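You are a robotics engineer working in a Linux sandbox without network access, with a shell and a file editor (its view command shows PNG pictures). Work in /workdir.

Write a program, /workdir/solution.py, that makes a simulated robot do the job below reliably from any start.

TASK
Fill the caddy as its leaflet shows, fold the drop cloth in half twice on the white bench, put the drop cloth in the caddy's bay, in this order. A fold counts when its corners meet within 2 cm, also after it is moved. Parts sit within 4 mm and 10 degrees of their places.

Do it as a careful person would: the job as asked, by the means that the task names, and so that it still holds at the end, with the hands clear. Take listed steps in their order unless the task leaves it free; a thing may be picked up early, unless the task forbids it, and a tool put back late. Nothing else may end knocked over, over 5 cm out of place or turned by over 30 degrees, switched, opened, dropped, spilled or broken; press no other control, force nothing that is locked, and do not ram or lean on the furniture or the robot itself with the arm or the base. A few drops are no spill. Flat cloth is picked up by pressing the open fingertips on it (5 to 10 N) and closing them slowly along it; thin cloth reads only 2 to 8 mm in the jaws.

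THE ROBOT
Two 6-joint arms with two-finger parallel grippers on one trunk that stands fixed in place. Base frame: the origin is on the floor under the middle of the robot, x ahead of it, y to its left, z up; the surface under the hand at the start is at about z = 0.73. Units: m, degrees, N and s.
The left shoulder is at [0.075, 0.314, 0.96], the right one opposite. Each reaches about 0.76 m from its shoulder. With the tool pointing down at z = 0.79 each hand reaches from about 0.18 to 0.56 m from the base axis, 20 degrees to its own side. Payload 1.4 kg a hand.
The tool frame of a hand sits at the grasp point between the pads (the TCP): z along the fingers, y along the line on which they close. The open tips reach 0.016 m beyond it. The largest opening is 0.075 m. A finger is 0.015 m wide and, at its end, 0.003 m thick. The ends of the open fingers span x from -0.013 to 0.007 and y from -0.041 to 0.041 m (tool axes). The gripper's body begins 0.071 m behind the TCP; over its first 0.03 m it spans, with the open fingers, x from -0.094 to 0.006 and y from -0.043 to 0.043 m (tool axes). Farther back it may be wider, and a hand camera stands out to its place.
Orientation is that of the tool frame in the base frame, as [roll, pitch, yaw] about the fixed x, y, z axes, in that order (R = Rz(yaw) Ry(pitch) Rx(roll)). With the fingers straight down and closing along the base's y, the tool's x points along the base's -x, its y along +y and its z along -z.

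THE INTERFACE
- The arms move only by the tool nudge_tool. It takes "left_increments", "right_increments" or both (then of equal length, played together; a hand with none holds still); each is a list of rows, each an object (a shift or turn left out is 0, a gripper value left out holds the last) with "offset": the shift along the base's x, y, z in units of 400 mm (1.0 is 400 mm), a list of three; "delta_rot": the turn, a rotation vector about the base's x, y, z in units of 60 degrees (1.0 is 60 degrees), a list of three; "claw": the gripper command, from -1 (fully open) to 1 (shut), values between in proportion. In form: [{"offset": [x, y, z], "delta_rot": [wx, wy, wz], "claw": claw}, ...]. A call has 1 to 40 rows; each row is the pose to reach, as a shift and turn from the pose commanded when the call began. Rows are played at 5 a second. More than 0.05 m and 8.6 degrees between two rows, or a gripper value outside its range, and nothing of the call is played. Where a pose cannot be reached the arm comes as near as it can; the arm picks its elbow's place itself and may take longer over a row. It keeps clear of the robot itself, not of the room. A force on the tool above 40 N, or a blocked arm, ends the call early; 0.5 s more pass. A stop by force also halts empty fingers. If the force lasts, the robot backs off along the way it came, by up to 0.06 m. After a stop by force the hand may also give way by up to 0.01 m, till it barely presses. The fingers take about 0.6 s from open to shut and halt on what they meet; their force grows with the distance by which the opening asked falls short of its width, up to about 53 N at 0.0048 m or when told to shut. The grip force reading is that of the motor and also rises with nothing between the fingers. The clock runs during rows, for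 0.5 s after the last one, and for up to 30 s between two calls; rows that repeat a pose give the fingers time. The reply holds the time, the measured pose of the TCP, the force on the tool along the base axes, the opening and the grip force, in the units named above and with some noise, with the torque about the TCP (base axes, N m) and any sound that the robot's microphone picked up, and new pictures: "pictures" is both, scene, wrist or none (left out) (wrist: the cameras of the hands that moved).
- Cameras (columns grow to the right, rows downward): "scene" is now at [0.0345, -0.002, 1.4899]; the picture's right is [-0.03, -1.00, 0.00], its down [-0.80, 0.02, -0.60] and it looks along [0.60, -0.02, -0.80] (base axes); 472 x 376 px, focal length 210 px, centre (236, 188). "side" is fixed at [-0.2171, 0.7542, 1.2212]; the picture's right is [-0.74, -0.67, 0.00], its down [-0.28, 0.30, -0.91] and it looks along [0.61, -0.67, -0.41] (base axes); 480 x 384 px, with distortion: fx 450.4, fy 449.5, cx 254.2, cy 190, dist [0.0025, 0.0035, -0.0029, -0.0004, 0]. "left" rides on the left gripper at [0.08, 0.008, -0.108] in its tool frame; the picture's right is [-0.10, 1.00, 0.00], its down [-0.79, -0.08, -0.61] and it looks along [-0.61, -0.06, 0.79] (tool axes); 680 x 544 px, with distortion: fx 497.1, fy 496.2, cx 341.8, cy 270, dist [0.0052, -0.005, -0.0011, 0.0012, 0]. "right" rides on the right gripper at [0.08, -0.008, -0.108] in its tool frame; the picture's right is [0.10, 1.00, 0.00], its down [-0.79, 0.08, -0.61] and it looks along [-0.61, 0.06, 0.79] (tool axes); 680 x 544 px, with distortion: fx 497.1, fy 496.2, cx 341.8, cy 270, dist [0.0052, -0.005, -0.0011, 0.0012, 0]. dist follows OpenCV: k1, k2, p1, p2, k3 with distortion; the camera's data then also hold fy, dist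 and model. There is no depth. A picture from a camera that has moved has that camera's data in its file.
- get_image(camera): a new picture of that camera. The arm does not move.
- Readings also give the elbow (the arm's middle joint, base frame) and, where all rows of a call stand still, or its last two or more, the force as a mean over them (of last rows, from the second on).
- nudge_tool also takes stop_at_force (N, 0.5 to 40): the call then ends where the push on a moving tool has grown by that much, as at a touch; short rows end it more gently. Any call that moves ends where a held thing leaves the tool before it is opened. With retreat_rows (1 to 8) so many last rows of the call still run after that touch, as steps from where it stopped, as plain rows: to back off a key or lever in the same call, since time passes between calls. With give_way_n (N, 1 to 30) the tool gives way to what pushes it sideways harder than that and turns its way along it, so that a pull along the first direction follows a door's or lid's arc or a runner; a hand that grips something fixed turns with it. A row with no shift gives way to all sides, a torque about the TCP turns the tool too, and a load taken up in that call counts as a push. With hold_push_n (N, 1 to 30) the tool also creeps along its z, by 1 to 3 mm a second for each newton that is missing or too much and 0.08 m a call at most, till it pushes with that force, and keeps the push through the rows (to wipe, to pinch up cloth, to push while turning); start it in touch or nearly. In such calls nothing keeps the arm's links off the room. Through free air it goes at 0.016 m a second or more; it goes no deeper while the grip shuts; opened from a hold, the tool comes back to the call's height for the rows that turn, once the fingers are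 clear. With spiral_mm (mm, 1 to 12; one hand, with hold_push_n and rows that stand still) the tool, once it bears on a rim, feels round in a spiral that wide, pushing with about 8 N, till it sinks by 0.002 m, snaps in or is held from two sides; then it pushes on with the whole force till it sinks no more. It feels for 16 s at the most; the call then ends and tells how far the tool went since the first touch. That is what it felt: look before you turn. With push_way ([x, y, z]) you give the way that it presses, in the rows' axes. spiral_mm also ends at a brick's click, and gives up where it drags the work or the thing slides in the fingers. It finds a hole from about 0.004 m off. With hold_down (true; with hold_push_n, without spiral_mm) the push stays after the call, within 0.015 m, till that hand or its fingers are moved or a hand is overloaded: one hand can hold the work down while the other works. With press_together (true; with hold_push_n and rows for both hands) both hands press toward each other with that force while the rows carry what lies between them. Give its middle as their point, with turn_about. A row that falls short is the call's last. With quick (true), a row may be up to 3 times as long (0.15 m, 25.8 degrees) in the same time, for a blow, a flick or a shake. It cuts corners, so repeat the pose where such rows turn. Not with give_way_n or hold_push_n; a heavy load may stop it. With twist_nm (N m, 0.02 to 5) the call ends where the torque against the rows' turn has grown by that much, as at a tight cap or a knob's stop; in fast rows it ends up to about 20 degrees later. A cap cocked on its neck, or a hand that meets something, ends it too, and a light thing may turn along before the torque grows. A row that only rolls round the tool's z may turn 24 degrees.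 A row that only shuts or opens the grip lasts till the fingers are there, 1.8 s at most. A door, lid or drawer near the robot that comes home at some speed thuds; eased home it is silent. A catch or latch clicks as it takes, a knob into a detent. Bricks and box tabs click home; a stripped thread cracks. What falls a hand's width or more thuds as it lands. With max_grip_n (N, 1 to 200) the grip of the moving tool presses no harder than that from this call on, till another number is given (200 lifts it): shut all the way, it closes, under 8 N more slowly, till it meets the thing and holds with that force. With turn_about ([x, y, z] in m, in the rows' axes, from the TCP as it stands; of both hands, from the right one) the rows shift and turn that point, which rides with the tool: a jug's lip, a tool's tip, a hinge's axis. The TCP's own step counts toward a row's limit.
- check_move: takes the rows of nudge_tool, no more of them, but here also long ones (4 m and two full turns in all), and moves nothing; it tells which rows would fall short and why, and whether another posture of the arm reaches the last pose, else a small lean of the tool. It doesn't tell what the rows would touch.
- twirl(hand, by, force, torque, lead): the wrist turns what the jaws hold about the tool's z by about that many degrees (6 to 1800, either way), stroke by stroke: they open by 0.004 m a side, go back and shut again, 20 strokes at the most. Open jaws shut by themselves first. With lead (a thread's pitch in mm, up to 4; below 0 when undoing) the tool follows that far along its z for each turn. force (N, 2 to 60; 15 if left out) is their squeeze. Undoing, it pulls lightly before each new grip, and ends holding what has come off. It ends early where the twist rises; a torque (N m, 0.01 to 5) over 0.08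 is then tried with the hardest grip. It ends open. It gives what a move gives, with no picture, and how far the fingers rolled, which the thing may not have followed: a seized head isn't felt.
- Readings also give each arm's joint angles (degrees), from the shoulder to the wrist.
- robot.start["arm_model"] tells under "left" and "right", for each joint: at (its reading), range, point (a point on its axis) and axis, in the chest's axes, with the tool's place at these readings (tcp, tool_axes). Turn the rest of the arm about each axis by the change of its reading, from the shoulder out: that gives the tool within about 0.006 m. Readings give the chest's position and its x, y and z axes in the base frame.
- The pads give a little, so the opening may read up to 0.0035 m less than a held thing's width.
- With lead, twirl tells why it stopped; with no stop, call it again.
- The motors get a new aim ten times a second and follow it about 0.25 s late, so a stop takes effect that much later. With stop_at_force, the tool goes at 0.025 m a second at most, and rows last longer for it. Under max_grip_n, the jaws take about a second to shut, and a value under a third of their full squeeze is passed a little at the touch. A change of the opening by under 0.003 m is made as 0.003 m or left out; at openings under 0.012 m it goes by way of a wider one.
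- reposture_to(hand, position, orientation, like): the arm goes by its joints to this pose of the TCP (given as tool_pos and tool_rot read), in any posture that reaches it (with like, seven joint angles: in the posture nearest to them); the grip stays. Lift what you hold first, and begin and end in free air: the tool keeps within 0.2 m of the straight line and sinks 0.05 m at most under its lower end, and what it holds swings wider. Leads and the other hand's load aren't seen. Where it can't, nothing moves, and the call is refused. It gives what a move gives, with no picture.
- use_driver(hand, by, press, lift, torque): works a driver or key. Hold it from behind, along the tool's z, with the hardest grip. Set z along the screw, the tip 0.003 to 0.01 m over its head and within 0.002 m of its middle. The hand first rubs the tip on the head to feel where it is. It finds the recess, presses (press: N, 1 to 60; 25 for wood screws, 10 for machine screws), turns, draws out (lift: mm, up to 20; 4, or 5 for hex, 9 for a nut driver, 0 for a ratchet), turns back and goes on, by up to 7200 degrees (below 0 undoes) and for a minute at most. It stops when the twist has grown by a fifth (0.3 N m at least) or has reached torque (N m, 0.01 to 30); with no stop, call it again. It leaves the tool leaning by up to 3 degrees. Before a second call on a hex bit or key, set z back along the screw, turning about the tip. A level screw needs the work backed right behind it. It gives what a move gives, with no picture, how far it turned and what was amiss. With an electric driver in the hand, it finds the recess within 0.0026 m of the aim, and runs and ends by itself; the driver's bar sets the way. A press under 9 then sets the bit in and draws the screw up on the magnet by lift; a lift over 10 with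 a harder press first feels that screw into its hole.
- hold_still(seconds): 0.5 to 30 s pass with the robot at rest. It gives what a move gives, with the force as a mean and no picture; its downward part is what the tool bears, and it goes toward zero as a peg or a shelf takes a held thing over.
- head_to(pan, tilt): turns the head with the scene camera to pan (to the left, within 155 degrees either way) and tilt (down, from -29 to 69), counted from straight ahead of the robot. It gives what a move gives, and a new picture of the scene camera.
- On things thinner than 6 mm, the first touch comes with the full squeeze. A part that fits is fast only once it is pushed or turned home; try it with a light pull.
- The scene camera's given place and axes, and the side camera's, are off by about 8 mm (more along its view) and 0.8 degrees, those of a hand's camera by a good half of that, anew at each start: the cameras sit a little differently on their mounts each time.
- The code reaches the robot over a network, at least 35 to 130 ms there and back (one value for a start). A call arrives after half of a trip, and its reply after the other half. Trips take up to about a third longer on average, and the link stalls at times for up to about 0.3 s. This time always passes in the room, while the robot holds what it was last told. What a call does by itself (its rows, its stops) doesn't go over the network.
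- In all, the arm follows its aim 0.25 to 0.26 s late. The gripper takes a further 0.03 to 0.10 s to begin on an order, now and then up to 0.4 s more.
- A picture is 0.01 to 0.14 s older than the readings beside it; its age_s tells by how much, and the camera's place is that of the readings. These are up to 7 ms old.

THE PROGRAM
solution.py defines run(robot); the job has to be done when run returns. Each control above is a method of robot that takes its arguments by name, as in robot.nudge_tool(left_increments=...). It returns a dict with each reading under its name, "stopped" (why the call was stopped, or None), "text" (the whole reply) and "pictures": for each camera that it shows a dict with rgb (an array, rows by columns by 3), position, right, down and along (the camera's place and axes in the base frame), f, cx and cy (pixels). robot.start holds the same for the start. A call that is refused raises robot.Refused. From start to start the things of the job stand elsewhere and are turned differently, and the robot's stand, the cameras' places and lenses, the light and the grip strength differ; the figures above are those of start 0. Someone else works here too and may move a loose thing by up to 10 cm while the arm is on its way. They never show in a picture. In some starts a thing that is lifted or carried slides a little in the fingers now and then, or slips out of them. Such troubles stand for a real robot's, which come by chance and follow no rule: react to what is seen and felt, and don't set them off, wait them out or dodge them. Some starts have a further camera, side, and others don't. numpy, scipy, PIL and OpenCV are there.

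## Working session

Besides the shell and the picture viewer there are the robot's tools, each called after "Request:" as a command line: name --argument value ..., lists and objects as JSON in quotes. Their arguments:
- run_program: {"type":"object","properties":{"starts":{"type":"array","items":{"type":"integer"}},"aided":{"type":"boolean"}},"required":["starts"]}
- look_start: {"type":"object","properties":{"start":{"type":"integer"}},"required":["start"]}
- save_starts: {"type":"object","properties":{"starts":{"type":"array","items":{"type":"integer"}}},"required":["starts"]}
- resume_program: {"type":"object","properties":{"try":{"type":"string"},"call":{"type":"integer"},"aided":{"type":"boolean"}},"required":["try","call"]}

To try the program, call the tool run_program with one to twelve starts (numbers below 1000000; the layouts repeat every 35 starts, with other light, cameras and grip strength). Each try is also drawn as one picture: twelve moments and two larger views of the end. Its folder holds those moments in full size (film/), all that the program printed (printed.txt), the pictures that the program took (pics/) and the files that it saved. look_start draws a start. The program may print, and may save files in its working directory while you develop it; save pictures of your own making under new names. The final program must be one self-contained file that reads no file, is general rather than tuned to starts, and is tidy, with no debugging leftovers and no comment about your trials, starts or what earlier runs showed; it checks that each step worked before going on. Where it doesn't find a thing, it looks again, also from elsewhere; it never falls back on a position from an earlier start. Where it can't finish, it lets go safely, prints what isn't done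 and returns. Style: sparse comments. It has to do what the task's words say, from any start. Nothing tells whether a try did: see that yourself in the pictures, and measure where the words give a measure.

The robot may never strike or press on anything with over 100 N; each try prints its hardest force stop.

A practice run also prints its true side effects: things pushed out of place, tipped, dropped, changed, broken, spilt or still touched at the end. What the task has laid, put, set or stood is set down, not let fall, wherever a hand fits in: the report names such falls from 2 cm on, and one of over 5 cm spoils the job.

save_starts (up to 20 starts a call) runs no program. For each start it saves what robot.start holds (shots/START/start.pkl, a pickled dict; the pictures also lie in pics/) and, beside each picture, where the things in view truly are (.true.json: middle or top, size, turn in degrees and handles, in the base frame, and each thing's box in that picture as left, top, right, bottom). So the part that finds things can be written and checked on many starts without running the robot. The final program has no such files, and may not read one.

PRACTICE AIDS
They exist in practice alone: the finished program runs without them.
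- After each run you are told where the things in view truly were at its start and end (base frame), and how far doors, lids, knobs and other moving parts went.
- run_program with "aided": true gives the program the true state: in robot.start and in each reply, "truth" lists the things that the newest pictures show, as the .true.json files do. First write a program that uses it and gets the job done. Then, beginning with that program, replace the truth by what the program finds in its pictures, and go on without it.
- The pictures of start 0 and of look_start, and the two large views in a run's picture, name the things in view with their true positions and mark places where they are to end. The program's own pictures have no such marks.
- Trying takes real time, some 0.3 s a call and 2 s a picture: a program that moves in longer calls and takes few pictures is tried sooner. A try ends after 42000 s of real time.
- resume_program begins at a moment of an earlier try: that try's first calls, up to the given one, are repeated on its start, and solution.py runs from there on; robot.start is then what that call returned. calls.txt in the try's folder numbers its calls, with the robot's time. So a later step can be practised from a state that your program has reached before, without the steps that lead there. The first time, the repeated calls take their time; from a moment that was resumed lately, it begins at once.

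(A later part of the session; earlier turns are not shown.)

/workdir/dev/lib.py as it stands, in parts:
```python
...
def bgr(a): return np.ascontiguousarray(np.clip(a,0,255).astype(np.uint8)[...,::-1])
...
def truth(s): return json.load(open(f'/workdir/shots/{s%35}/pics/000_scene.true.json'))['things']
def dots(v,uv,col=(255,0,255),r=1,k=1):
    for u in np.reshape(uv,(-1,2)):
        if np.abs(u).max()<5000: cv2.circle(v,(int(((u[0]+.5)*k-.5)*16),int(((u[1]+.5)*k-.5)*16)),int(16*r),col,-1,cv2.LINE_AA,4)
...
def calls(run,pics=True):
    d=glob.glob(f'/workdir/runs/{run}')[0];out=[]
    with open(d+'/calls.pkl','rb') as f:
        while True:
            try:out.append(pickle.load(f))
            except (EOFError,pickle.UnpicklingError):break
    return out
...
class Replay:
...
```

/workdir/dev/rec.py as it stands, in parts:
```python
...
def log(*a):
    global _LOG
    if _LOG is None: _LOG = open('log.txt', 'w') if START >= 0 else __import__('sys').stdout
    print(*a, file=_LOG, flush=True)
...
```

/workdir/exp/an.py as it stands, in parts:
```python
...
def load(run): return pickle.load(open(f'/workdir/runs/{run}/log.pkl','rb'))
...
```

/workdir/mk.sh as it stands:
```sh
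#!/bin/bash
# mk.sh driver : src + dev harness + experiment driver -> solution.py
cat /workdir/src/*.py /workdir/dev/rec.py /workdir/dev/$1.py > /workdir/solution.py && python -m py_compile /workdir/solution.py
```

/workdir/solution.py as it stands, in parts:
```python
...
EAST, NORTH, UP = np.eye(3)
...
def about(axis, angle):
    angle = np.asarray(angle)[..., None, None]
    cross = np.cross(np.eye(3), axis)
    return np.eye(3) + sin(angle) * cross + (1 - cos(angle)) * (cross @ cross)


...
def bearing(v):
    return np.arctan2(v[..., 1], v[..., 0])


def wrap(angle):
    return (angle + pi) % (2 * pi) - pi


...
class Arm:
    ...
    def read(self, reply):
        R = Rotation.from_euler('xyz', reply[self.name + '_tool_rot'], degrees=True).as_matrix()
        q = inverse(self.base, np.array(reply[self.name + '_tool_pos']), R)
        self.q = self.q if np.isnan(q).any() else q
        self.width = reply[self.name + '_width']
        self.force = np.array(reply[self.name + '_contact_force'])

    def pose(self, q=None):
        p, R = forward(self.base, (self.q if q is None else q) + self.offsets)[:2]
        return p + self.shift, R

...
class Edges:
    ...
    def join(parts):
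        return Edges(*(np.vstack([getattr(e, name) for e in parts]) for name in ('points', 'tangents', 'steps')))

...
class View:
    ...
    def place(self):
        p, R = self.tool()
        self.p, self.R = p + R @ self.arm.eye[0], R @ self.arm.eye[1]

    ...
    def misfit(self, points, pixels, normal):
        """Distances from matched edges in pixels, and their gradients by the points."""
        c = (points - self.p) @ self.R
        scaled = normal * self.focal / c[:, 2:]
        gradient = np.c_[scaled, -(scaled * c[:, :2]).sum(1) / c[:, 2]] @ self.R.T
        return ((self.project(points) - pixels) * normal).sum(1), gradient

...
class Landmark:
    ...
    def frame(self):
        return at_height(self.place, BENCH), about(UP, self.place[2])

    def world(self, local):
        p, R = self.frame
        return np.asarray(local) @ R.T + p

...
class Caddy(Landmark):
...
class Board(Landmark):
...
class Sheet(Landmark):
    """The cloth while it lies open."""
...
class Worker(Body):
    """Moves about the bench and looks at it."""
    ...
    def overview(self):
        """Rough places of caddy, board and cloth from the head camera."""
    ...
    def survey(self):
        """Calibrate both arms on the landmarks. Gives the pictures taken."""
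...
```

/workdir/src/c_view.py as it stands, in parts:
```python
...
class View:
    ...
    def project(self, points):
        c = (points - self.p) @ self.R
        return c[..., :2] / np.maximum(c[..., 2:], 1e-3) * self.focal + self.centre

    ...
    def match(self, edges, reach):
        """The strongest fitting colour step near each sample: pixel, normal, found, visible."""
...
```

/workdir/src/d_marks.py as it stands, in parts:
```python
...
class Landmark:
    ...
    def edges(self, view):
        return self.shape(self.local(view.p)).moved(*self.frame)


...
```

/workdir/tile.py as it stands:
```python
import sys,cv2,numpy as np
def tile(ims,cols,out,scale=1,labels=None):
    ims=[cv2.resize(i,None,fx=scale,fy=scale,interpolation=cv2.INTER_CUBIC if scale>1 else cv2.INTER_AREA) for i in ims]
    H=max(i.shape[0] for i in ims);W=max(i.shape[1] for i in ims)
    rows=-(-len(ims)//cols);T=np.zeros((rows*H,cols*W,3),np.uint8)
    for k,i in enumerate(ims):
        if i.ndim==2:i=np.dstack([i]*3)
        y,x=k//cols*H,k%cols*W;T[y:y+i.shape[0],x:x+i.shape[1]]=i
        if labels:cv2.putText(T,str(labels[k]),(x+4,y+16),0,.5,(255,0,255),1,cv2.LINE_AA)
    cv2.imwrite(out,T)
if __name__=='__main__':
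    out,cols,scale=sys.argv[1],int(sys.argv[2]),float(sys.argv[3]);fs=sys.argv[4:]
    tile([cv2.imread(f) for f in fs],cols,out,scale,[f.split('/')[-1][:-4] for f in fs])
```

Request:
run_program --starts '[0,1,2,3,4,5,6,7,9,12,13,16]' --aided true

```text
start 0: the program ran to its end; ended at 41 s after 11 calls; force stops 0; side effects: none; picture: runs/005_start0/film.png
truly, at the start (base frame, m): paint caddy middle [0.477, -0.334, 0.748], turned 174.0 degrees; red paint pot middle [0.37, 0.204, 0.746], turned 5.0 degrees; yellow paint pot middle [0.491, 0.382, 0.764], turned -98.0 degrees; green paint pot middle [0.624, 0.397, 0.752], turned -158.0 degrees; blue paint pot middle [0.409, 0.296, 0.764], turned 72.0 degrees; white paint pot middle [0.642, 0.271, 0.752], turned -72.0 degrees; black paint pot middle [0.273, 0.393, 0.752], turned -167.0 degrees; stencil brush middle [0.566, 0.363, 0.791], turned -94.0 degrees; stencil brush middle [0.562, 0.311, 0.791], turned -94.0 degrees; stencil brush middle [0.558, 0.259, 0.791], turned -94.0 degrees; drop cloth middle [0.495, 0.08, 0.731], its own corners [[0.296, 0.226, 0.731], [0.297, -0.068, 0.731], [0.693, -0.066, 0.731], [0.693, 0.225, 0.731]], 99% lying open; white bench top [0.595, -0.17, 0.73], turned -90.0 degrees; caddy's bay top [0.471, -0.388, 0.736], turned 174.0 degrees; brown project board middle [0.457, 0.318, 0.745], turned -94.0 degrees
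truly, at the end (base frame, m): paint caddy middle [0.477, -0.334, 0.748], turned 174.0 degrees; red paint pot middle [0.37, 0.204, 0.746], turned 5.0 degrees; yellow paint pot middle [0.491, 0.382, 0.764], turned -98.0 degrees; green paint pot middle [0.624, 0.397, 0.752], turned -158.0 degrees; blue paint pot middle [0.409, 0.296, 0.764], turned 72.0 degrees; white paint pot middle [0.642, 0.271, 0.752], turned -72.0 degrees; black paint pot middle [0.273, 0.393, 0.752], turned -167.0 degrees; stencil brush middle [0.566, 0.363, 0.791], turned -94.0 degrees; stencil brush middle [0.562, 0.311, 0.791], turned -94.0 degrees; stencil brush middle [0.558, 0.259, 0.791], turned -94.0 degrees; drop cloth middle [0.495, 0.08, 0.731], its own corners [[0.296, 0.226, 0.731], [0.297, -0.068, 0.731], [0.693, -0.066, 0.731], [0.693, 0.225, 0.731]], 99% lying open; white bench top [0.595, -0.17, 0.73], turned -90.0 degrees; caddy's bay top [0.471, -0.388, 0.736], turned 174.0 degrees

start 1: the program ran to its end; ended at 41 s after 11 calls; force stops 0; side effects: none; picture: runs/005_start1/film.png
truly, at the start (base frame, m): paint caddy middle [0.388, -0.405, 0.748], turned -81.0 degrees; red paint pot middle [0.282, 0.275, 0.764], turned -7.0 degrees; yellow paint pot middle [0.55, 0.272, 0.745], turned 87.0 degrees; green paint pot middle [0.23, 0.196, 0.764], turned 110.0 degrees; blue paint pot middle [0.359, 0.35, 0.752], turned -53.0 degrees; black paint pot middle [0.302, 0.342, 0.752], turned 129.0 degrees; stencil brush middle [0.475, 0.298, 0.791], turned -90.0 degrees; stencil brush middle [0.475, 0.246, 0.791], turned -90.0 degrees; stencil brush middle [0.475, 0.194, 0.791], turned -90.0 degrees; drop cloth middle [0.395, -0.02, 0.731],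 its own corners [[0.195, 0.127, 0.731], [0.197, -0.168, 0.731], [0.593, -0.166, 0.731], [0.593, 0.125, 0.731]], 99% lying open; white bench top [0.495, -0.27, 0.73], turned -90.0 degrees; caddy's bay top [0.442, -0.397, 0.736], turned -81.0 degrees; brown project board middle [0.37, 0.245, 0.745], turned -90.0 degrees; paint caddy leaflet middle [0.714, -0.039, 0.863], turned -90.0 degrees
truly, at the end (base frame, m): paint caddy middle [0.388, -0.405, 0.748], turned -81.0 degrees; red paint pot middle [0.282, 0.275, 0.764], turned -7.0 degrees; yellow paint pot middle [0.55, 0.272, 0.745], turned 87.0 degrees; green paint pot middle [0.23, 0.196, 0.764], turned 110.0 degrees; blue paint pot middle [0.359, 0.35, 0.752], turned -53.0 degrees; black paint pot middle [0.302, 0.342, 0.752], turned 129.0 degrees; stencil brush middle [0.475, 0.298, 0.791], turned -90.0 degrees; stencil brush middle [0.475, 0.246, 0.791], turned -90.0 degrees; stencil brush middle [0.475, 0.194, 0.791], turned -90.0 degrees; drop cloth middle [0.395, -0.02, 0.731], its own corners [[0.195, 0.127, 0.731], [0.197, -0.168, 0.731], [0.593, -0.166, 0.731], [0.593, 0.125, 0.731]], 99% lying open; white bench top [0.495, -0.27, 0.73], turned -90.0 degrees; caddy's bay top [0.442, -0.397, 0.736], turned -81.0 degrees

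start 2: the program ran to its end; ended at 41 s after 11 calls; force stops 0; side effects: none; picture: runs/005_start2/film.png
truly, at the start (base frame, m): paint caddy middle [0.532, -0.352, 0.748], turned -73.0 degrees; red paint pot middle [0.638, 0.333, 0.745], turned 95.0 degrees; yellow paint pot middle [0.51, 0.31, 0.764], turned 71.0 degrees; green paint pot middle [0.354, 0.388, 0.745], turned 7.0 degrees; blue paint pot middle [0.295, 0.261, 0.752], turned -104.0 degrees; white paint pot middle [0.542, 0.205, 0.752], turned -159.0 degrees; black paint pot middle [0.552, 0.422, 0.752], turned 22.0 degrees; stencil brush middle [0.557, 0.351, 0.791], turned -84.0 degrees; stencil brush middle [0.563, 0.3, 0.791], turned -84.0 degrees; stencil brush middle [0.568, 0.248, 0.791], turned -84.0 degrees; drop cloth middle [0.445, 0.03, 0.731], its own corners [[0.245, 0.177, 0.731], [0.247, -0.118, 0.731], [0.643, -0.116, 0.731], [0.643, 0.175, 0.731]], 99% lying open; white bench top [0.545, -0.22, 0.73], turned -90.0 degrees; caddy's bay top [0.585, -0.336, 0.736], turned -73.0 degrees; brown project board middle [0.459, 0.288, 0.745], turned -84.0 degrees
truly, at the end (base frame, m): paint caddy middle [0.532, -0.352, 0.748], turned -73.0 degrees; red paint pot middle [0.638, 0.333, 0.745], turned 95.0 degrees; yellow paint pot middle [0.51, 0.31, 0.764], turned 71.0 degrees; green paint pot middle [0.354, 0.388, 0.745], turned 7.0 degrees; blue paint pot middle [0.295, 0.261, 0.752], turned -104.0 degrees; white paint pot middle [0.542, 0.205, 0.752], turned -159.0 degrees; black paint pot middle [0.552, 0.422, 0.752], turned 22.0 degrees; stencil brush middle [0.557, 0.351, 0.791], turned -84.0 degrees; stencil brush middle [0.563, 0.3, 0.791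], turned -84.0 degrees; stencil brush middle [0.568, 0.248, 0.791], turned -84.0 degrees; drop cloth middle [0.445, 0.03, 0.731], its own corners [[0.245, 0.177, 0.731], [0.247, -0.118, 0.731], [0.643, -0.116, 0.731], [0.643, 0.175, 0.731]], 99% lying open; white bench top [0.545, -0.22, 0.73], turned -90.0 degrees; caddy's bay top [0.585, -0.336, 0.736], turned -73.0 degrees

start 3: the program ran to its end; ended at 40 s after 11 calls; force stops 0; side effects: none; picture: runs/005_start3/film.png
truly, at the start (base frame, m): paint caddy middle [0.483, -0.323, 0.748], turned 82.0 degrees; red paint pot middle [0.518, 0.361, 0.752], turned 51.0 degrees; yellow paint pot middle [0.646, 0.196, 0.752], turned -145.0 degrees; green paint pot middle [0.62, 0.272, 0.752], turned 55.0 degrees; blue paint pot middle [0.488, 0.179, 0.764], turned -91.0 degrees; white paint pot middle [0.393, 0.356, 0.745], turned 176.0 degrees; black paint pot middle [0.305, 0.362, 0.752], turned -56.0 degrees; stencil brush middle [0.543, 0.273, 0.791], turned -94.0 degrees; stencil brush middle [0.539, 0.221, 0.791], turned -94.0 degrees; stencil brush middle [0.535, 0.169, 0.791], turned -94.0 degrees; drop cloth middle [0.495, -0.02, 0.731], its own corners [[0.295, 0.127, 0.731], [0.297, -0.168, 0.731], [0.693, -0.166, 0.731], [0.693, 0.125, 0.731]], 99% lying open; white bench top [0.595, -0.27, 0.73], turned -90.0 degrees; caddy's bay top [0.428, -0.316, 0.736], turned 82.0 degrees; brown project board middle [0.434, 0.229, 0.745], turned -94.0 degrees
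truly, at the end (base frame, m): paint caddy middle [0.483, -0.323, 0.748], turned 82.0 degrees; red paint pot middle [0.518, 0.361, 0.752], turned 51.0 degrees; yellow paint pot middle [0.646, 0.196, 0.752], turned -145.0 degrees; green paint pot middle [0.62, 0.272, 0.752], turned 55.0 degrees; blue paint pot middle [0.488, 0.179, 0.764], turned -91.0 degrees; white paint pot middle [0.393, 0.356, 0.745], turned 176.0 degrees; black paint pot middle [0.305, 0.362, 0.752], turned -56.0 degrees; stencil brush middle [0.543, 0.273, 0.791], turned -94.0 degrees; stencil brush middle [0.539, 0.221, 0.791], turned -94.0 degrees; stencil brush middle [0.535, 0.169, 0.791], turned -94.0 degrees; drop cloth middle [0.495, -0.02, 0.731], its own corners [[0.295, 0.127, 0.731], [0.297, -0.168, 0.731], [0.693, -0.166, 0.731], [0.693, 0.125, 0.731]], 99% lying open; white bench top [0.595, -0.27, 0.73], turned -90.0 degrees; caddy's bay top [0.428, -0.316, 0.736], turned 82.0 degrees

start 4: the program ran to its end; ended at 40 s after 11 calls; force stops 0; side effects: none; picture: runs/005_start4/film.png
truly, at the start (base frame, m): paint caddy middle [0.398, -0.36, 0.748], turned -153.0 degrees; red paint pot middle [0.535, 0.333, 0.752], turned 75.0 degrees; yellow paint pot middle [0.27, 0.401, 0.752], turned 2.0 degrees; green paint pot middle [0.279, 0.333, 0.764], turned 177.0 degrees; blue paint pot middle [0.203, 0.309, 0.764], turned -104.0 degrees; white paint pot middle [0.294, 0.187, 0.746], turned -6.0 degrees; black paint pot middle [0.481, 0.147, 0.746], turned 8.0 degrees; stencil brush middle [0.45, 0.336, 0.791], turned -98.0 degrees; stencil brush middle [0.443, 0.285, 0.791], turned -98.0 degrees; stencil brush middle [0.436, 0.233, 0.791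], turned -98.0 degrees; drop cloth middle [0.406, 0.027, 0.731], its own corners [[0.209, 0.178, 0.731], [0.205, -0.117, 0.731], [0.601, -0.123, 0.731], [0.607, 0.167, 0.731]], 100% lying open; white bench top [0.495, -0.22, 0.73], turned -90.0 degrees; caddy's bay top [0.423, -0.409, 0.736], turned -153.0 degrees; brown project board middle [0.339, 0.299, 0.745], turned -98.0 degrees; paint caddy leaflet middle [0.718, 0.006, 0.863], turned -90.0 degrees
truly, at the end (base frame, m): paint caddy middle [0.398, -0.36, 0.748], turned -153.0 degrees; red paint pot middle [0.535, 0.333, 0.752], turned 75.0 degrees; yellow paint pot middle [0.27, 0.401, 0.752], turned 2.0 degrees; green paint pot middle [0.279, 0.333, 0.764], turned 177.0 degrees; blue paint pot middle [0.203, 0.309, 0.764], turned -104.0 degrees; white paint pot middle [0.294, 0.187, 0.746], turned -6.0 degrees; black paint pot middle [0.481, 0.147, 0.746], turned 8.0 degrees; stencil brush middle [0.45, 0.336, 0.791], turned -98.0 degrees; stencil brush middle [0.443, 0.285, 0.791], turned -98.0 degrees; stencil brush middle [0.436, 0.233, 0.791], turned -98.0 degrees; drop cloth middle [0.406, 0.027, 0.731], its own corners [[0.209, 0.178, 0.731], [0.205, -0.117, 0.731], [0.601, -0.123, 0.731], [0.607, 0.167, 0.731]], 100% lying open; white bench top [0.495, -0.22, 0.73], turned -90.0 degrees; caddy's bay top [0.423, -0.409, 0.736], turned -153.0 degrees; brown project board middle [0.339, 0.299, 0.745], turned -98.0 degrees

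start 5: the program ran to its end; ended at 40 s after 11 calls; force stops 0; side effects: none; picture: runs/005_start5/film.png
truly, at the start (base frame, m): paint caddy middle [0.509, -0.343, 0.748], turned 167.0 degrees; red paint pot middle [0.387, 0.524, 0.752], turned 116.0 degrees; yellow paint pot middle [0.31, 0.499, 0.752], turned -164.0 degrees; green paint pot middle [0.612, 0.471, 0.745], turned -72.0 degrees; blue paint pot middle [0.448, 0.435, 0.764], turned 38.0 degrees; white paint pot middle [0.331, 0.28, 0.753], turned -127.0 degrees; black paint pot middle [0.325, 0.405, 0.764], turned 84.0 degrees; stencil brush middle [0.535, 0.432, 0.791], turned -87.0 degrees; stencil brush middle [0.538, 0.38, 0.791], turned -87.0 degrees; stencil brush middle [0.541, 0.328, 0.791], turned -87.0 degrees; drop cloth middle [0.445, 0.13, 0.731], its own corners [[0.245, 0.277, 0.731], [0.247, -0.018, 0.731], [0.643, -0.016, 0.731], [0.643, 0.275, 0.731]], 99% lying open; white bench top [0.545, -0.12, 0.73], turned -90.0 degrees; brown project board middle [0.433, 0.375, 0.745], turned -87.0 degrees
truly, at the end (base frame, m): paint caddy middle [0.509, -0.343, 0.748], turned 167.0 degrees; red paint pot middle [0.387, 0.524, 0.752], turned 116.0 degrees; yellow paint pot middle [0.31, 0.499, 0.752], turned -164.0 degrees; green paint pot middle [0.612, 0.471, 0.745], turned -72.0 degrees; blue paint pot middle [0.448, 0.435, 0.764], turned 38.0 degrees; white paint pot middle [0.331, 0.28, 0.753], turned -127.0 degrees; black paint pot middle [0.325, 0.405, 0.764], turned 84.0 degrees; stencil brush middle [0.535, 0.432, 0.791], turned -87.0 degrees; stencil brush middle [0.538, 0.38, 0.791], turned -87.0 degrees; stencil brush middle [0.541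, 0.328, 0.791], turned -87.0 degrees; drop cloth middle [0.445, 0.13, 0.731], its own corners [[0.245, 0.277, 0.731], [0.247, -0.018, 0.731], [0.643, -0.016, 0.731], [0.643, 0.275, 0.731]], 99% lying open; white bench top [0.545, -0.12, 0.73], turned -90.0 degrees; caddy's bay top [0.497, -0.396, 0.736], turned 167.0 degrees; brown project board middle [0.433, 0.375, 0.745], turned -87.0 degrees

start 6: the program ran to its end; ended at 40 s after 11 calls; force stops 0; side effects: none; picture: runs/005_start6/film.png
truly, at the start (base frame, m): paint caddy middle [0.516, -0.459, 0.748], turned -179.0 degrees; red paint pot middle [0.415, 0.311, 0.764], turned 32.0 degrees; yellow paint pot middle [0.267, 0.342, 0.752], turned 85.0 degrees; green paint pot middle [0.601, 0.346, 0.752], turned 9.0 degrees; blue paint pot middle [0.332, 0.358, 0.752], turned 160.0 degrees; white paint pot middle [0.623, 0.158, 0.752], turned -1.0 degrees; black paint pot middle [0.503, 0.158, 0.752], turned -47.0 degrees; stencil brush middle [0.55, 0.302, 0.791], turned -90.0 degrees; stencil brush middle [0.55, 0.25, 0.791], turned -90.0 degrees; stencil brush middle [0.55, 0.198, 0.791], turned -90.0 degrees; drop cloth middle [0.495, -0.02, 0.731], its own corners [[0.295, 0.127, 0.731], [0.297, -0.168, 0.731], [0.693, -0.166, 0.731], [0.693, 0.125, 0.731]], 99% lying open; white bench top [0.595, -0.27, 0.73], turned -90.0 degrees; caddy's bay top [0.517, -0.514, 0.736], turned -179.0 degrees; brown project board middle [0.445, 0.25, 0.745], turned -90.0 degrees
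truly, at the end (base frame, m): paint caddy middle [0.516, -0.459, 0.748], turned -179.0 degrees; red paint pot middle [0.415, 0.311, 0.764], turned 32.0 degrees; yellow paint pot middle [0.267, 0.342, 0.752], turned 85.0 degrees; green paint pot middle [0.601, 0.346, 0.752], turned 9.0 degrees; blue paint pot middle [0.332, 0.358, 0.752], turned 160.0 degrees; white paint pot middle [0.623, 0.158, 0.752], turned -1.0 degrees; black paint pot middle [0.503, 0.158, 0.752], turned -47.0 degrees; stencil brush middle [0.55, 0.302, 0.791], turned -90.0 degrees; stencil brush middle [0.55, 0.25, 0.791], turned -90.0 degrees; stencil brush middle [0.55, 0.198, 0.791], turned -90.0 degrees; drop cloth middle [0.495, -0.02, 0.731], its own corners [[0.295, 0.127, 0.731], [0.297, -0.168, 0.731], [0.693, -0.166, 0.731], [0.693, 0.125, 0.731]], 99% lying open; white bench top [0.595, -0.27, 0.73], turned -90.0 degrees; caddy's bay top [0.517, -0.514, 0.736], turned -179.0 degrees

start 7: the program ran to its end; ended at 39 s after 11 calls; force stops 0; side effects: none; picture: runs/005_start7/film.png
truly, at the start (base frame, m): paint caddy middle [0.419, -0.316, 0.748], turned -94.0 degrees; red paint pot middle [0.333, 0.286, 0.764], turned 71.0 degrees; yellow paint pot middle [0.566, 0.276, 0.752], turned 147.0 degrees; green paint pot middle [0.38, 0.372, 0.752], turned 52.0 degrees; blue paint pot middle [0.483, 0.399, 0.752], turned -45.0 degrees; white paint pot middle [0.235, 0.415, 0.752], turned -143.0 degrees; black paint pot middle [0.268, 0.224, 0.764], turned -127.0 degrees; stencil brush middle [0.469, 0.334, 0.791], turned -85.0 degrees; stencil brush middle [0.474, 0.283, 0.791], turned -85.0 degrees; stencil brush middle [0.479, 0.231, 0.791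], turned -85.0 degrees; drop cloth middle [0.431, 0.046, 0.732], its own corners [[0.24, 0.199, 0.75], [0.226, -0.092, 0.731], [0.623, -0.109, 0.731], [0.635, 0.181, 0.731]], 100% lying open; white bench top [0.545, -0.22, 0.73], turned -90.0 degrees; caddy's bay top [0.474, -0.319, 0.736], turned -94.0 degrees; brown project board middle [0.369, 0.273, 0.745], turned -85.0 degrees
truly, at the end (base frame, m): paint caddy middle [0.419, -0.316, 0.748], turned -94.0 degrees; red paint pot middle [0.333, 0.286, 0.764], turned 71.0 degrees; yellow paint pot middle [0.566, 0.276, 0.752], turned 147.0 degrees; green paint pot middle [0.38, 0.372, 0.752], turned 52.0 degrees; blue paint pot middle [0.483, 0.399, 0.752], turned -45.0 degrees; white paint pot middle [0.235, 0.415, 0.752], turned -143.0 degrees; black paint pot middle [0.268, 0.224, 0.764], turned -127.0 degrees; stencil brush middle [0.469, 0.334, 0.791], turned -85.0 degrees; stencil brush middle [0.474, 0.283, 0.791], turned -85.0 degrees; stencil brush middle [0.479, 0.231, 0.791], turned -85.0 degrees; drop cloth middle [0.431, 0.046, 0.732], its own corners [[0.24, 0.199, 0.75], [0.226, -0.092, 0.731], [0.623, -0.109, 0.731], [0.635, 0.181, 0.731]], 100% lying open; white bench top [0.545, -0.22, 0.73], turned -90.0 degrees; caddy's bay top [0.474, -0.319, 0.736], turned -94.0 degrees

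start 9: the program ran to its end; ended at 40 s after 11 calls; force stops 0; side effects: none; picture: runs/005_start9/film.png
truly, at the start (base frame, m): paint caddy middle [0.49, -0.295, 0.748], turned -86.0 degrees; red paint pot middle [0.347, 0.365, 0.752], turned 75.0 degrees; yellow paint pot middle [0.593, 0.386, 0.752], turned -2.0 degrees; green paint pot middle [0.468, 0.301, 0.764], turned -62.0 degrees; blue paint pot middle [0.326, 0.205, 0.764], turned -33.0 degrees; white paint pot middle [0.629, 0.299, 0.752], turned -100.0 degrees; black paint pot middle [0.463, 0.361, 0.752], turned 148.0 degrees; stencil brush middle [0.55, 0.302, 0.791], turned -90.0 degrees; stencil brush middle [0.55, 0.25, 0.791], turned -90.0 degrees; stencil brush middle [0.55, 0.198, 0.791], turned -90.0 degrees; drop cloth middle [0.462, -0.002, 0.731], its own corners [[0.263, 0.145, 0.731], [0.264, -0.15, 0.731], [0.66, -0.148, 0.731], [0.66, 0.142, 0.731]], 99% lying open; white bench top [0.595, -0.27, 0.73], turned -90.0 degrees; caddy's bay top [0.544, -0.291, 0.736], turned -86.0 degrees; brown project board middle [0.445, 0.25, 0.745], turned -90.0 degrees
truly, at the end (base frame, m): paint caddy middle [0.49, -0.295, 0.748], turned -86.0 degrees; red paint pot middle [0.347, 0.365, 0.752], turned 75.0 degrees; yellow paint pot middle [0.593, 0.386, 0.752], turned -2.0 degrees; green paint pot middle [0.468, 0.301, 0.764], turned -62.0 degrees; blue paint pot middle [0.326, 0.205, 0.764], turned -33.0 degrees; white paint pot middle [0.629, 0.299, 0.752], turned -100.0 degrees; black paint pot middle [0.463, 0.361, 0.752], turned 148.0 degrees; stencil brush middle [0.55, 0.302, 0.791], turned -90.0 degrees; stencil brush middle [0.55, 0.25, 0.791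], turned -90.0 degrees; stencil brush middle [0.55, 0.198, 0.791], turned -90.0 degrees; drop cloth middle [0.462, -0.002, 0.731], its own corners [[0.263, 0.145, 0.731], [0.264, -0.15, 0.731], [0.66, -0.148, 0.731], [0.66, 0.142, 0.731]], 99% lying open; white bench top [0.595, -0.27, 0.73], turned -90.0 degrees; caddy's bay top [0.544, -0.291, 0.736], turned -86.0 degrees

start 12: the program ran to its end; ended at 40 s after 11 calls; force stops 0; side effects: none; picture: runs/005_start12/film.png
truly, at the start (base frame, m): paint caddy middle [0.463, -0.342, 0.748], turned -95.0 degrees; red paint pot middle [0.3, 0.4, 0.752], turned 131.0 degrees; yellow paint pot middle [0.246, 0.281, 0.764], turned 99.0 degrees; green paint pot middle [0.268, 0.222, 0.764], turned -112.0 degrees; blue paint pot middle [0.575, 0.367, 0.752], turned 54.0 degrees; white paint pot middle [0.485, 0.413, 0.752], turned -81.0 degrees; black paint pot middle [0.553, 0.236, 0.752], turned -104.0 degrees; stencil brush middle [0.487, 0.341, 0.791], turned -87.0 degrees; stencil brush middle [0.49, 0.289, 0.791], turned -87.0 degrees; stencil brush middle [0.493, 0.237, 0.791], turned -87.0 degrees; drop cloth middle [0.445, 0.03, 0.731], its own corners [[0.245, 0.177, 0.731], [0.247, -0.118, 0.731], [0.643, -0.116, 0.731], [0.643, 0.175, 0.731]], 99% lying open; white bench top [0.545, -0.22, 0.73], turned -90.0 degrees; caddy's bay top [0.518, -0.347, 0.736], turned -95.0 degrees; brown project board middle [0.385, 0.283, 0.745], turned -87.0 degrees
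truly, at the end (base frame, m): paint caddy middle [0.463, -0.342, 0.748], turned -95.0 degrees; red paint pot middle [0.3, 0.4, 0.752], turned 131.0 degrees; yellow paint pot middle [0.246, 0.281, 0.764], turned 99.0 degrees; green paint pot middle [0.268, 0.222, 0.764], turned -112.0 degrees; blue paint pot middle [0.575, 0.367, 0.752], turned 54.0 degrees; white paint pot middle [0.485, 0.413, 0.752], turned -81.0 degrees; black paint pot middle [0.553, 0.236, 0.752], turned -104.0 degrees; stencil brush middle [0.487, 0.341, 0.791], turned -87.0 degrees; stencil brush middle [0.49, 0.289, 0.791], turned -87.0 degrees; stencil brush middle [0.493, 0.237, 0.791], turned -87.0 degrees; drop cloth middle [0.445, 0.03, 0.731], its own corners [[0.245, 0.177, 0.731], [0.247, -0.118, 0.731], [0.643, -0.116, 0.731], [0.643, 0.175, 0.731]], 99% lying open; white bench top [0.545, -0.22, 0.73], turned -90.0 degrees; caddy's bay top [0.518, -0.347, 0.736], turned -95.0 degrees

start 13: the program ran to its end; ended at 40 s after 11 calls; force stops 0; side effects: none; picture: runs/005_start13/film.png
truly, at the start (base frame, m): paint caddy middle [0.467, -0.285, 0.748], turned -172.0 degrees; red paint pot middle [0.314, 0.478, 0.752], turned 119.0 degrees; yellow paint pot middle [0.387, 0.371, 0.764], turned -169.0 degrees; green paint pot middle [0.574, 0.453, 0.752], turned -55.0 degrees; blue paint pot middle [0.566, 0.374, 0.752], turned -176.0 degrees; white paint pot middle [0.475, 0.53, 0.752], turned -91.0 degrees; black paint pot middle [0.427, 0.317, 0.764], turned -116.0 degrees; stencil brush middle [0.486, 0.424, 0.791], turned -94.0 degrees; stencil brush middle [0.483, 0.372, 0.791], turned -94.0 degrees; stencil brush middle [0.479, 0.32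, 0.791], turned -94.0 degrees; drop cloth middle [0.445, 0.13, 0.731], its own corners [[0.245, 0.277, 0.731], [0.247, -0.018, 0.731], [0.643, -0.016, 0.731], [0.643, 0.275, 0.731]], 99% lying open; white bench top [0.545, -0.12, 0.73], turned -90.0 degrees; caddy's bay top [0.474, -0.34, 0.736], turned -172.0 degrees; brown project board middle [0.378, 0.38, 0.745], turned -94.0 degrees
truly, at the end (base frame, m): paint caddy middle [0.467, -0.285, 0.748], turned -172.0 degrees; red paint pot middle [0.314, 0.478, 0.752], turned 119.0 degrees; yellow paint pot middle [0.387, 0.371, 0.764], turned -169.0 degrees; green paint pot middle [0.574, 0.453, 0.752], turned -55.0 degrees; blue paint pot middle [0.566, 0.374, 0.752], turned -176.0 degrees; white paint pot middle [0.475, 0.53, 0.752], turned -91.0 degrees; black paint pot middle [0.427, 0.317, 0.764], turned -116.0 degrees; stencil brush middle [0.486, 0.424, 0.791], turned -94.0 degrees; stencil brush middle [0.483, 0.372, 0.791], turned -94.0 degrees; stencil brush middle [0.479, 0.32, 0.791], turned -94.0 degrees; drop cloth middle [0.445, 0.13, 0.731], its own corners [[0.245, 0.277, 0.731], [0.247, -0.018, 0.731], [0.643, -0.016, 0.731], [0.643, 0.275, 0.731]], 99% lying open; white bench top [0.545, -0.12, 0.73], turned -90.0 degrees; caddy's bay top [0.474, -0.34, 0.736], turned -172.0 degrees; brown project board middle [0.378, 0.38, 0.745], turned -94.0 degrees

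start 16: the program ran to its end; ended at 44 s after 12 calls; force stops 0; side effects: none; picture: runs/005_start16/film.png
truly, at the start (base frame, m): paint caddy middle [0.483, -0.393, 0.748], turned 79.0 degrees; red paint pot middle [0.581, 0.352, 0.752], turned 19.0 degrees; yellow paint pot middle [0.272, 0.334, 0.752], turned 32.0 degrees; green paint pot middle [0.412, 0.368, 0.752], turned 144.0 degrees; blue paint pot middle [0.596, 0.193, 0.752], turned -18.0 degrees; white paint pot middle [0.401, 0.254, 0.764], turned 37.0 degrees; black paint pot middle [0.237, 0.202, 0.764], turned -17.0 degrees; stencil brush middle [0.474, 0.279, 0.791], turned -95.0 degrees; stencil brush middle [0.47, 0.227, 0.791], turned -95.0 degrees; stencil brush middle [0.466, 0.176, 0.791], turned -95.0 degrees; drop cloth middle [0.445, -0.02, 0.731], its own corners [[0.245, 0.127, 0.731], [0.247, -0.168, 0.731], [0.643, -0.166, 0.731], [0.643, 0.125, 0.731]], 99% lying open; white bench top [0.545, -0.27, 0.73], turned -90.0 degrees; caddy's bay top [0.429, -0.383, 0.736], turned 79.0 degrees; brown project board middle [0.365, 0.236, 0.745], turned -95.0 degrees
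truly, at the end (base frame, m): paint caddy middle [0.483, -0.393, 0.748], turned 79.0 degrees; red paint pot middle [0.581, 0.352, 0.752], turned 19.0 degrees; yellow paint pot middle [0.272, 0.334, 0.752], turned 32.0 degrees; green paint pot middle [0.412, 0.368, 0.752], turned 144.0 degrees; blue paint pot middle [0.596, 0.193, 0.752], turned -18.0 degrees; white paint pot middle [0.401, 0.254, 0.764], turned 37.0 degrees; black paint pot middle [0.237, 0.202, 0.764], turned -17.0 degrees; stencil brush middle [0.474, 0.279, 0.791], turned -95.0 degrees; stencil brush middle [0.47, 0.227, 0.791], turned -95.0 degrees; stencil brush middle [0.466, 0.176, 0.791], turned -95.0 degrees; drop cloth middle [0.445, -0.02, 0.731], its own corners [[0.245, 0.127, 0.731], [0.247, -0.168, 0.731], [0.643, -0.166, 0.731], [0.643, 0.125, 0.731]], 99% lying open; white bench top [0.545, -0.27, 0.73], turned -90.0 degrees; caddy's bay top [0.429, -0.383, 0.736], turned 79.0 degrees
```

```bash
cd /workdir; ls runs; tail -qn 3 runs/005*/log.txt
```

```text
002_start0
003_start0
003_start1
003_start7
004_start0
004_start1
005_start0
005_start1
005_start12
005_start13
005_start16
005_start2
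005_start3
005_start4
005_start5
005_start6
005_start7
005_start9
state state after call 11
state state after call 11
state state after call 11
state state after call 11
state state after call 12
state state after call 11
state state after call 11
state state after call 11
state state after call 11
state state after call 11
state state after call 11
state state after call 11
```

```bash
cd /workdir
cat >> dev/lib.py <<'E'
def true_marks(s):
    T={t['name']:t for t in truth(s)};oc=np.array(T['drop cloth']['own_corners']);c=T['paint caddy'];b=T['brown project board']
    return Caddy([*c['centre'][:2],radians(c['yaw'])]),Board([*b['centre'][:2],radians(b['yaw'])]),Sheet([*oc.mean(0)[:2],bearing(oc[3]+oc[2]-oc[0]-oc[1])])
def gauge(world,s):
    "p,R taking true coordinates to the program's"
    A=np.array([m.frame[0] for m in true_marks(s)[:2]]);B=np.array([world.caddy.frame[0],world.board.frame[0]])
    R=about(UP,bearing(B[1]-B[0])-bearing(A[1]-A[0]));return B[1]-R@A[1],R
def surveyed(run):
    w=Worker(Replay(run));w.world=w.overview();views=w.survey();return w,views
E
cat > /tmp/t.py <<'E'
exec(open('/workdir/dev/lib.py').read())
for s in (0,1,2,3,4,5,6,7,9,12,13,16):
    w=Worker(Replay(f'005_start{s}'));errs=[];mv=w.move
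    def move(paths,*a,**k):
        r=mv(paths,*a,**k);errs.extend(norm(x.pose()[0]-x.pose(p[-1])[0])*1e3 for x,p in paths.items());return r
    w.move=move;w.world=w.overview();t=time.time();V=w.survey();p,R=gauge(w.world,s);o=[]
    for m,tm in zip((w.world.caddy,w.world.board,w.world.sheet),true_marks(s)):
        o.append(np.r_[(m.frame[0]-R@tm.frame[0]-p)[:2]*1e3,np.degrees(wrap(m.place[2]-tm.place[2]-bearing(R[:,0])))].round(1).tolist())
    res={}
    for v,m,x,px,n in w.sightings:res.setdefault(v.arm.name[0]+type(m).__name__[0],[]).append(np.median(abs(v.misfit(m.world(x),px,n)[0])))
    print(s,o,' '.join('%s %d:%.2f'%(k,len(r),np.mean(r)) for k,r in sorted(res.items())),'play %.2f'%np.degrees(np.std([v.play for v in V])),'move err',np.round(errs[-8:]).astype(int))
    pickle.dump((w.arms,w.world,V),open(f'/tmp/sv{s}.pkl','wb'))
E
python /tmp/t.py
```

```text
0 [[0.1, -2.1, -1.3], [0.0, 0.0, -0.6], [0.7, -2.0, -0.8]] lB 7:0.15 lS 7:0.44 rB 1:1.02 rC 7:0.31 rS 7:0.34 play 0.11 move err [1 2 4 2 1 2 2 4]
1 [[0.6, -14.7, -0.1], [0.0, 0.0, -0.7], [1.1, -8.3, -1.0]] lB 6:0.38 lS 6:0.37 rB 1:0.53 rC 6:0.43 rS 2:0.67 play 0.11 move err [7 1 2 1 1 4 2 2]
2 [[0.9, -10.4, 3.2], [0.0, 0.0, 2.5], [-12.9, -5.6, 2.1]] lB 6:0.19 lS 2:0.22 rB 1:0.09 rC 7:0.40 rS 2:0.49 play 0.08 move err [1 2 5 4 1 5 1 1]
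3 [[0.2, -1.8, -0.6], [0.0, 0.0, -0.7], [0.8, -1.9, -0.7]] lB 7:0.23 lC 2:0.22 lS 7:0.33 rB 1:0.17 rC 7:0.37 rS 7:0.24 play 0.11 move err [3 2 2 2 1 1 1 1]
4 [[0.9, -11.0, -0.1], [0.0, 0.0, 0.3], [3.5, -5.7, 0.2]] lB 7:0.40 lS 6:0.38 rB 1:0.16 rC 6:0.45 rS 4:0.58 play 0.12 move err [3 2 2 2 2 4 2 3]
5 [[0.9, -8.9, -0.2], [0.0, 0.0, 0.3], [1.3, -7.2, 0.4]] lB 8:0.16 lS 5:0.46 rC 6:0.35 rS 3:0.23 play 0.10 move err [1 3 5 1 1 2 2 2]
6 [[0.7, -7.0, -0.0], [0.0, 0.0, 0.4], [5.2, -7.7, 0.3]] lB 7:0.38 lC 1:1.85 lS 7:0.30 rB 1:0.34 rC 6:0.37 rS 6:0.24 play 0.11 move err [1 1 7 2 2 2 1 2]
7 [[1.2, -11.9, 0.8], [0.0, 0.0, 0.0], [2.1, -0.8, -0.8]] lB 7:0.34 lS 7:0.38 rC 6:0.45 rS 4:0.41 play 0.11 move err [6 2 3 3 2 4 2 2]
9 [[0.1, -1.1, -0.2], [0.0, 0.0, 0.2], [3.7, -1.7, 0.0]] lB 7:0.18 lC 2:0.38 lS 7:0.40 rB 1:0.10 rC 7:0.47 rS 7:0.56 play 0.11 move err [3 3 2 3 1 4 5 2]
12 [[0.5, -4.8, 1.3], [0.0, 0.0, 1.6], [-11.5, -1.2, 1.2]] lB 7:0.21 lS 7:0.41 rB 1:0.33 rC 6:0.45 rS 4:0.61 play 0.12 move err [8 2 2 3 0 4 3 3]
13 [[-0.0, 0.0, 0.1], [0.0, 0.0, 0.4], [3.5, -0.8, 0.5]] lB 7:0.34 lS 6:0.37 rB 1:0.16 rC 6:0.38 rS 8:0.38 play 0.10 move err [8 1 3 3 3 4 3 5]
16 [[1.3, -7.1, 0.6], [0.0, 0.0, 0.8], [0.4, -0.8, 0.2]] lB 7:0.28 lS 8:0.37 rB 1:0.07 rC 6:0.29 rS 2:0.29 play 0.11 move err [ 6 11  2  5  2  4  2  7]
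```

```bash
cd /workdir && cat > dev/show_sv.py <<'E'
exec(open('/workdir/dev/lib.py').read())
s=int(sys.argv[1]);arms,world,V=pickle.load(open(f'/tmp/sv{s}.pkl','rb'));ims=[]
for v in V:
    im=bgr(v.image)
    if len(sys.argv)<3:
      for m in (world.caddy,world.board,world.sheet):
        e=m.edges(v);e=e[(e.points-v.p)@v.R[:,2]>.05];px,n,f,vis=v.match(e,2);dots(im,v.project(e.points[f]),(0,200,0),2);dots(im,v.project(e.points[~f&vis]),(255,0,255),2)
    ims.append(im[:440])
tile(ims,4,'v/a.png',.72)
E
python dev/show_sv.py 2
```

```text
Traceback (most recent call last):
  File "/workdir/dev/show_sv.py", line 7, in <module>
    e=m.edges(v);e=e[(e.points-v.p)@v.R[:,2]>.05];px,n,f,vis=v.match(e,2);dots(im,v.project(e.points[f]),(0,200,0),2);dots(im,v.project(e.points[~f&vis]),(255,0,255),2)
                                                             ~~~~~~~^^^^^
  File "/workdir/src/c_view.py", line 105, in match
    colours, seen = self.sample(uv[:, None] + normal[:, None] * s[:, None])
                    ~~~~~~~~~~~^^^^^^^^^^^^^^^^^^^^^^^^^^^^^^^^^^^^^^^^^^^^
  File "/workdir/src/c_view.py", line 92, in sample
    values = cv2.remap(self.image if image is None else image, at, None, cv2.INTER_LINEAR)
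cv2.error: OpenCV(4.12.0) /io/opencv/modules/imgproc/src/imgwarp.cpp:1703: error: (-215:Assertion failed) !_map1.empty() in function 'remap'
```

View /workdir/v/a.png

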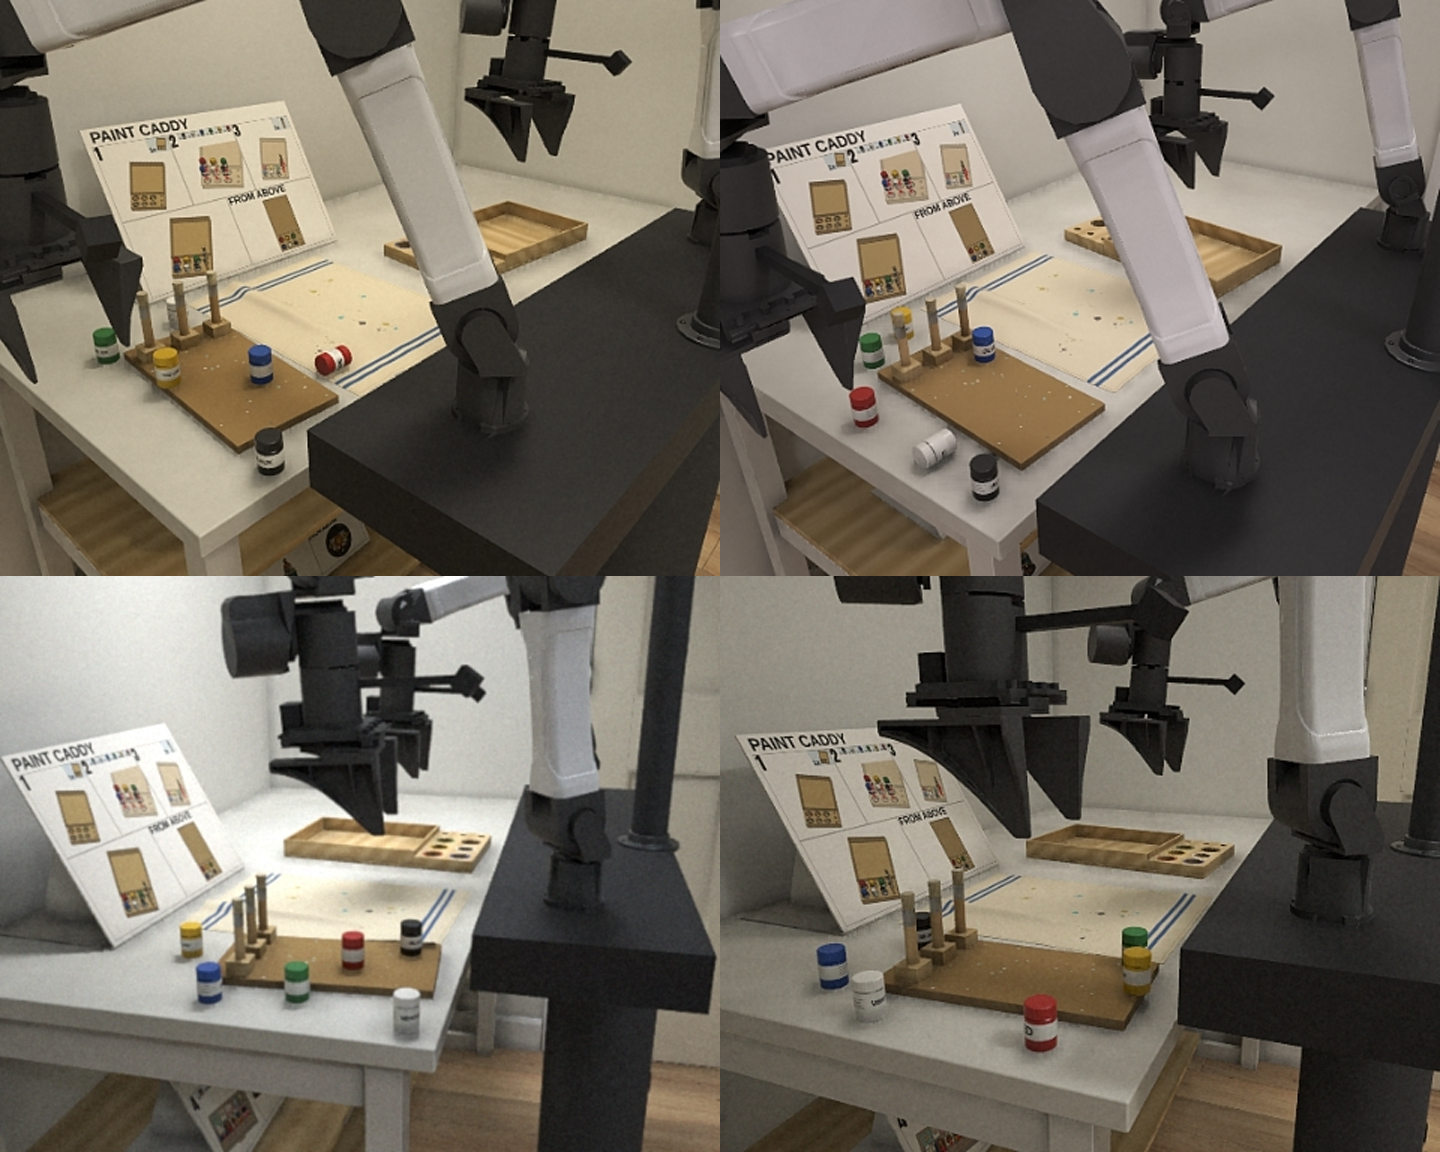

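```bash
cd /workdir && sed -i 's/e=e\[(e.points-v.p)@v.R\[:,2\]>.05\];//' dev/show_sv.py && python dev/show_sv.py 2 && echo ok
```

```text
ok
```

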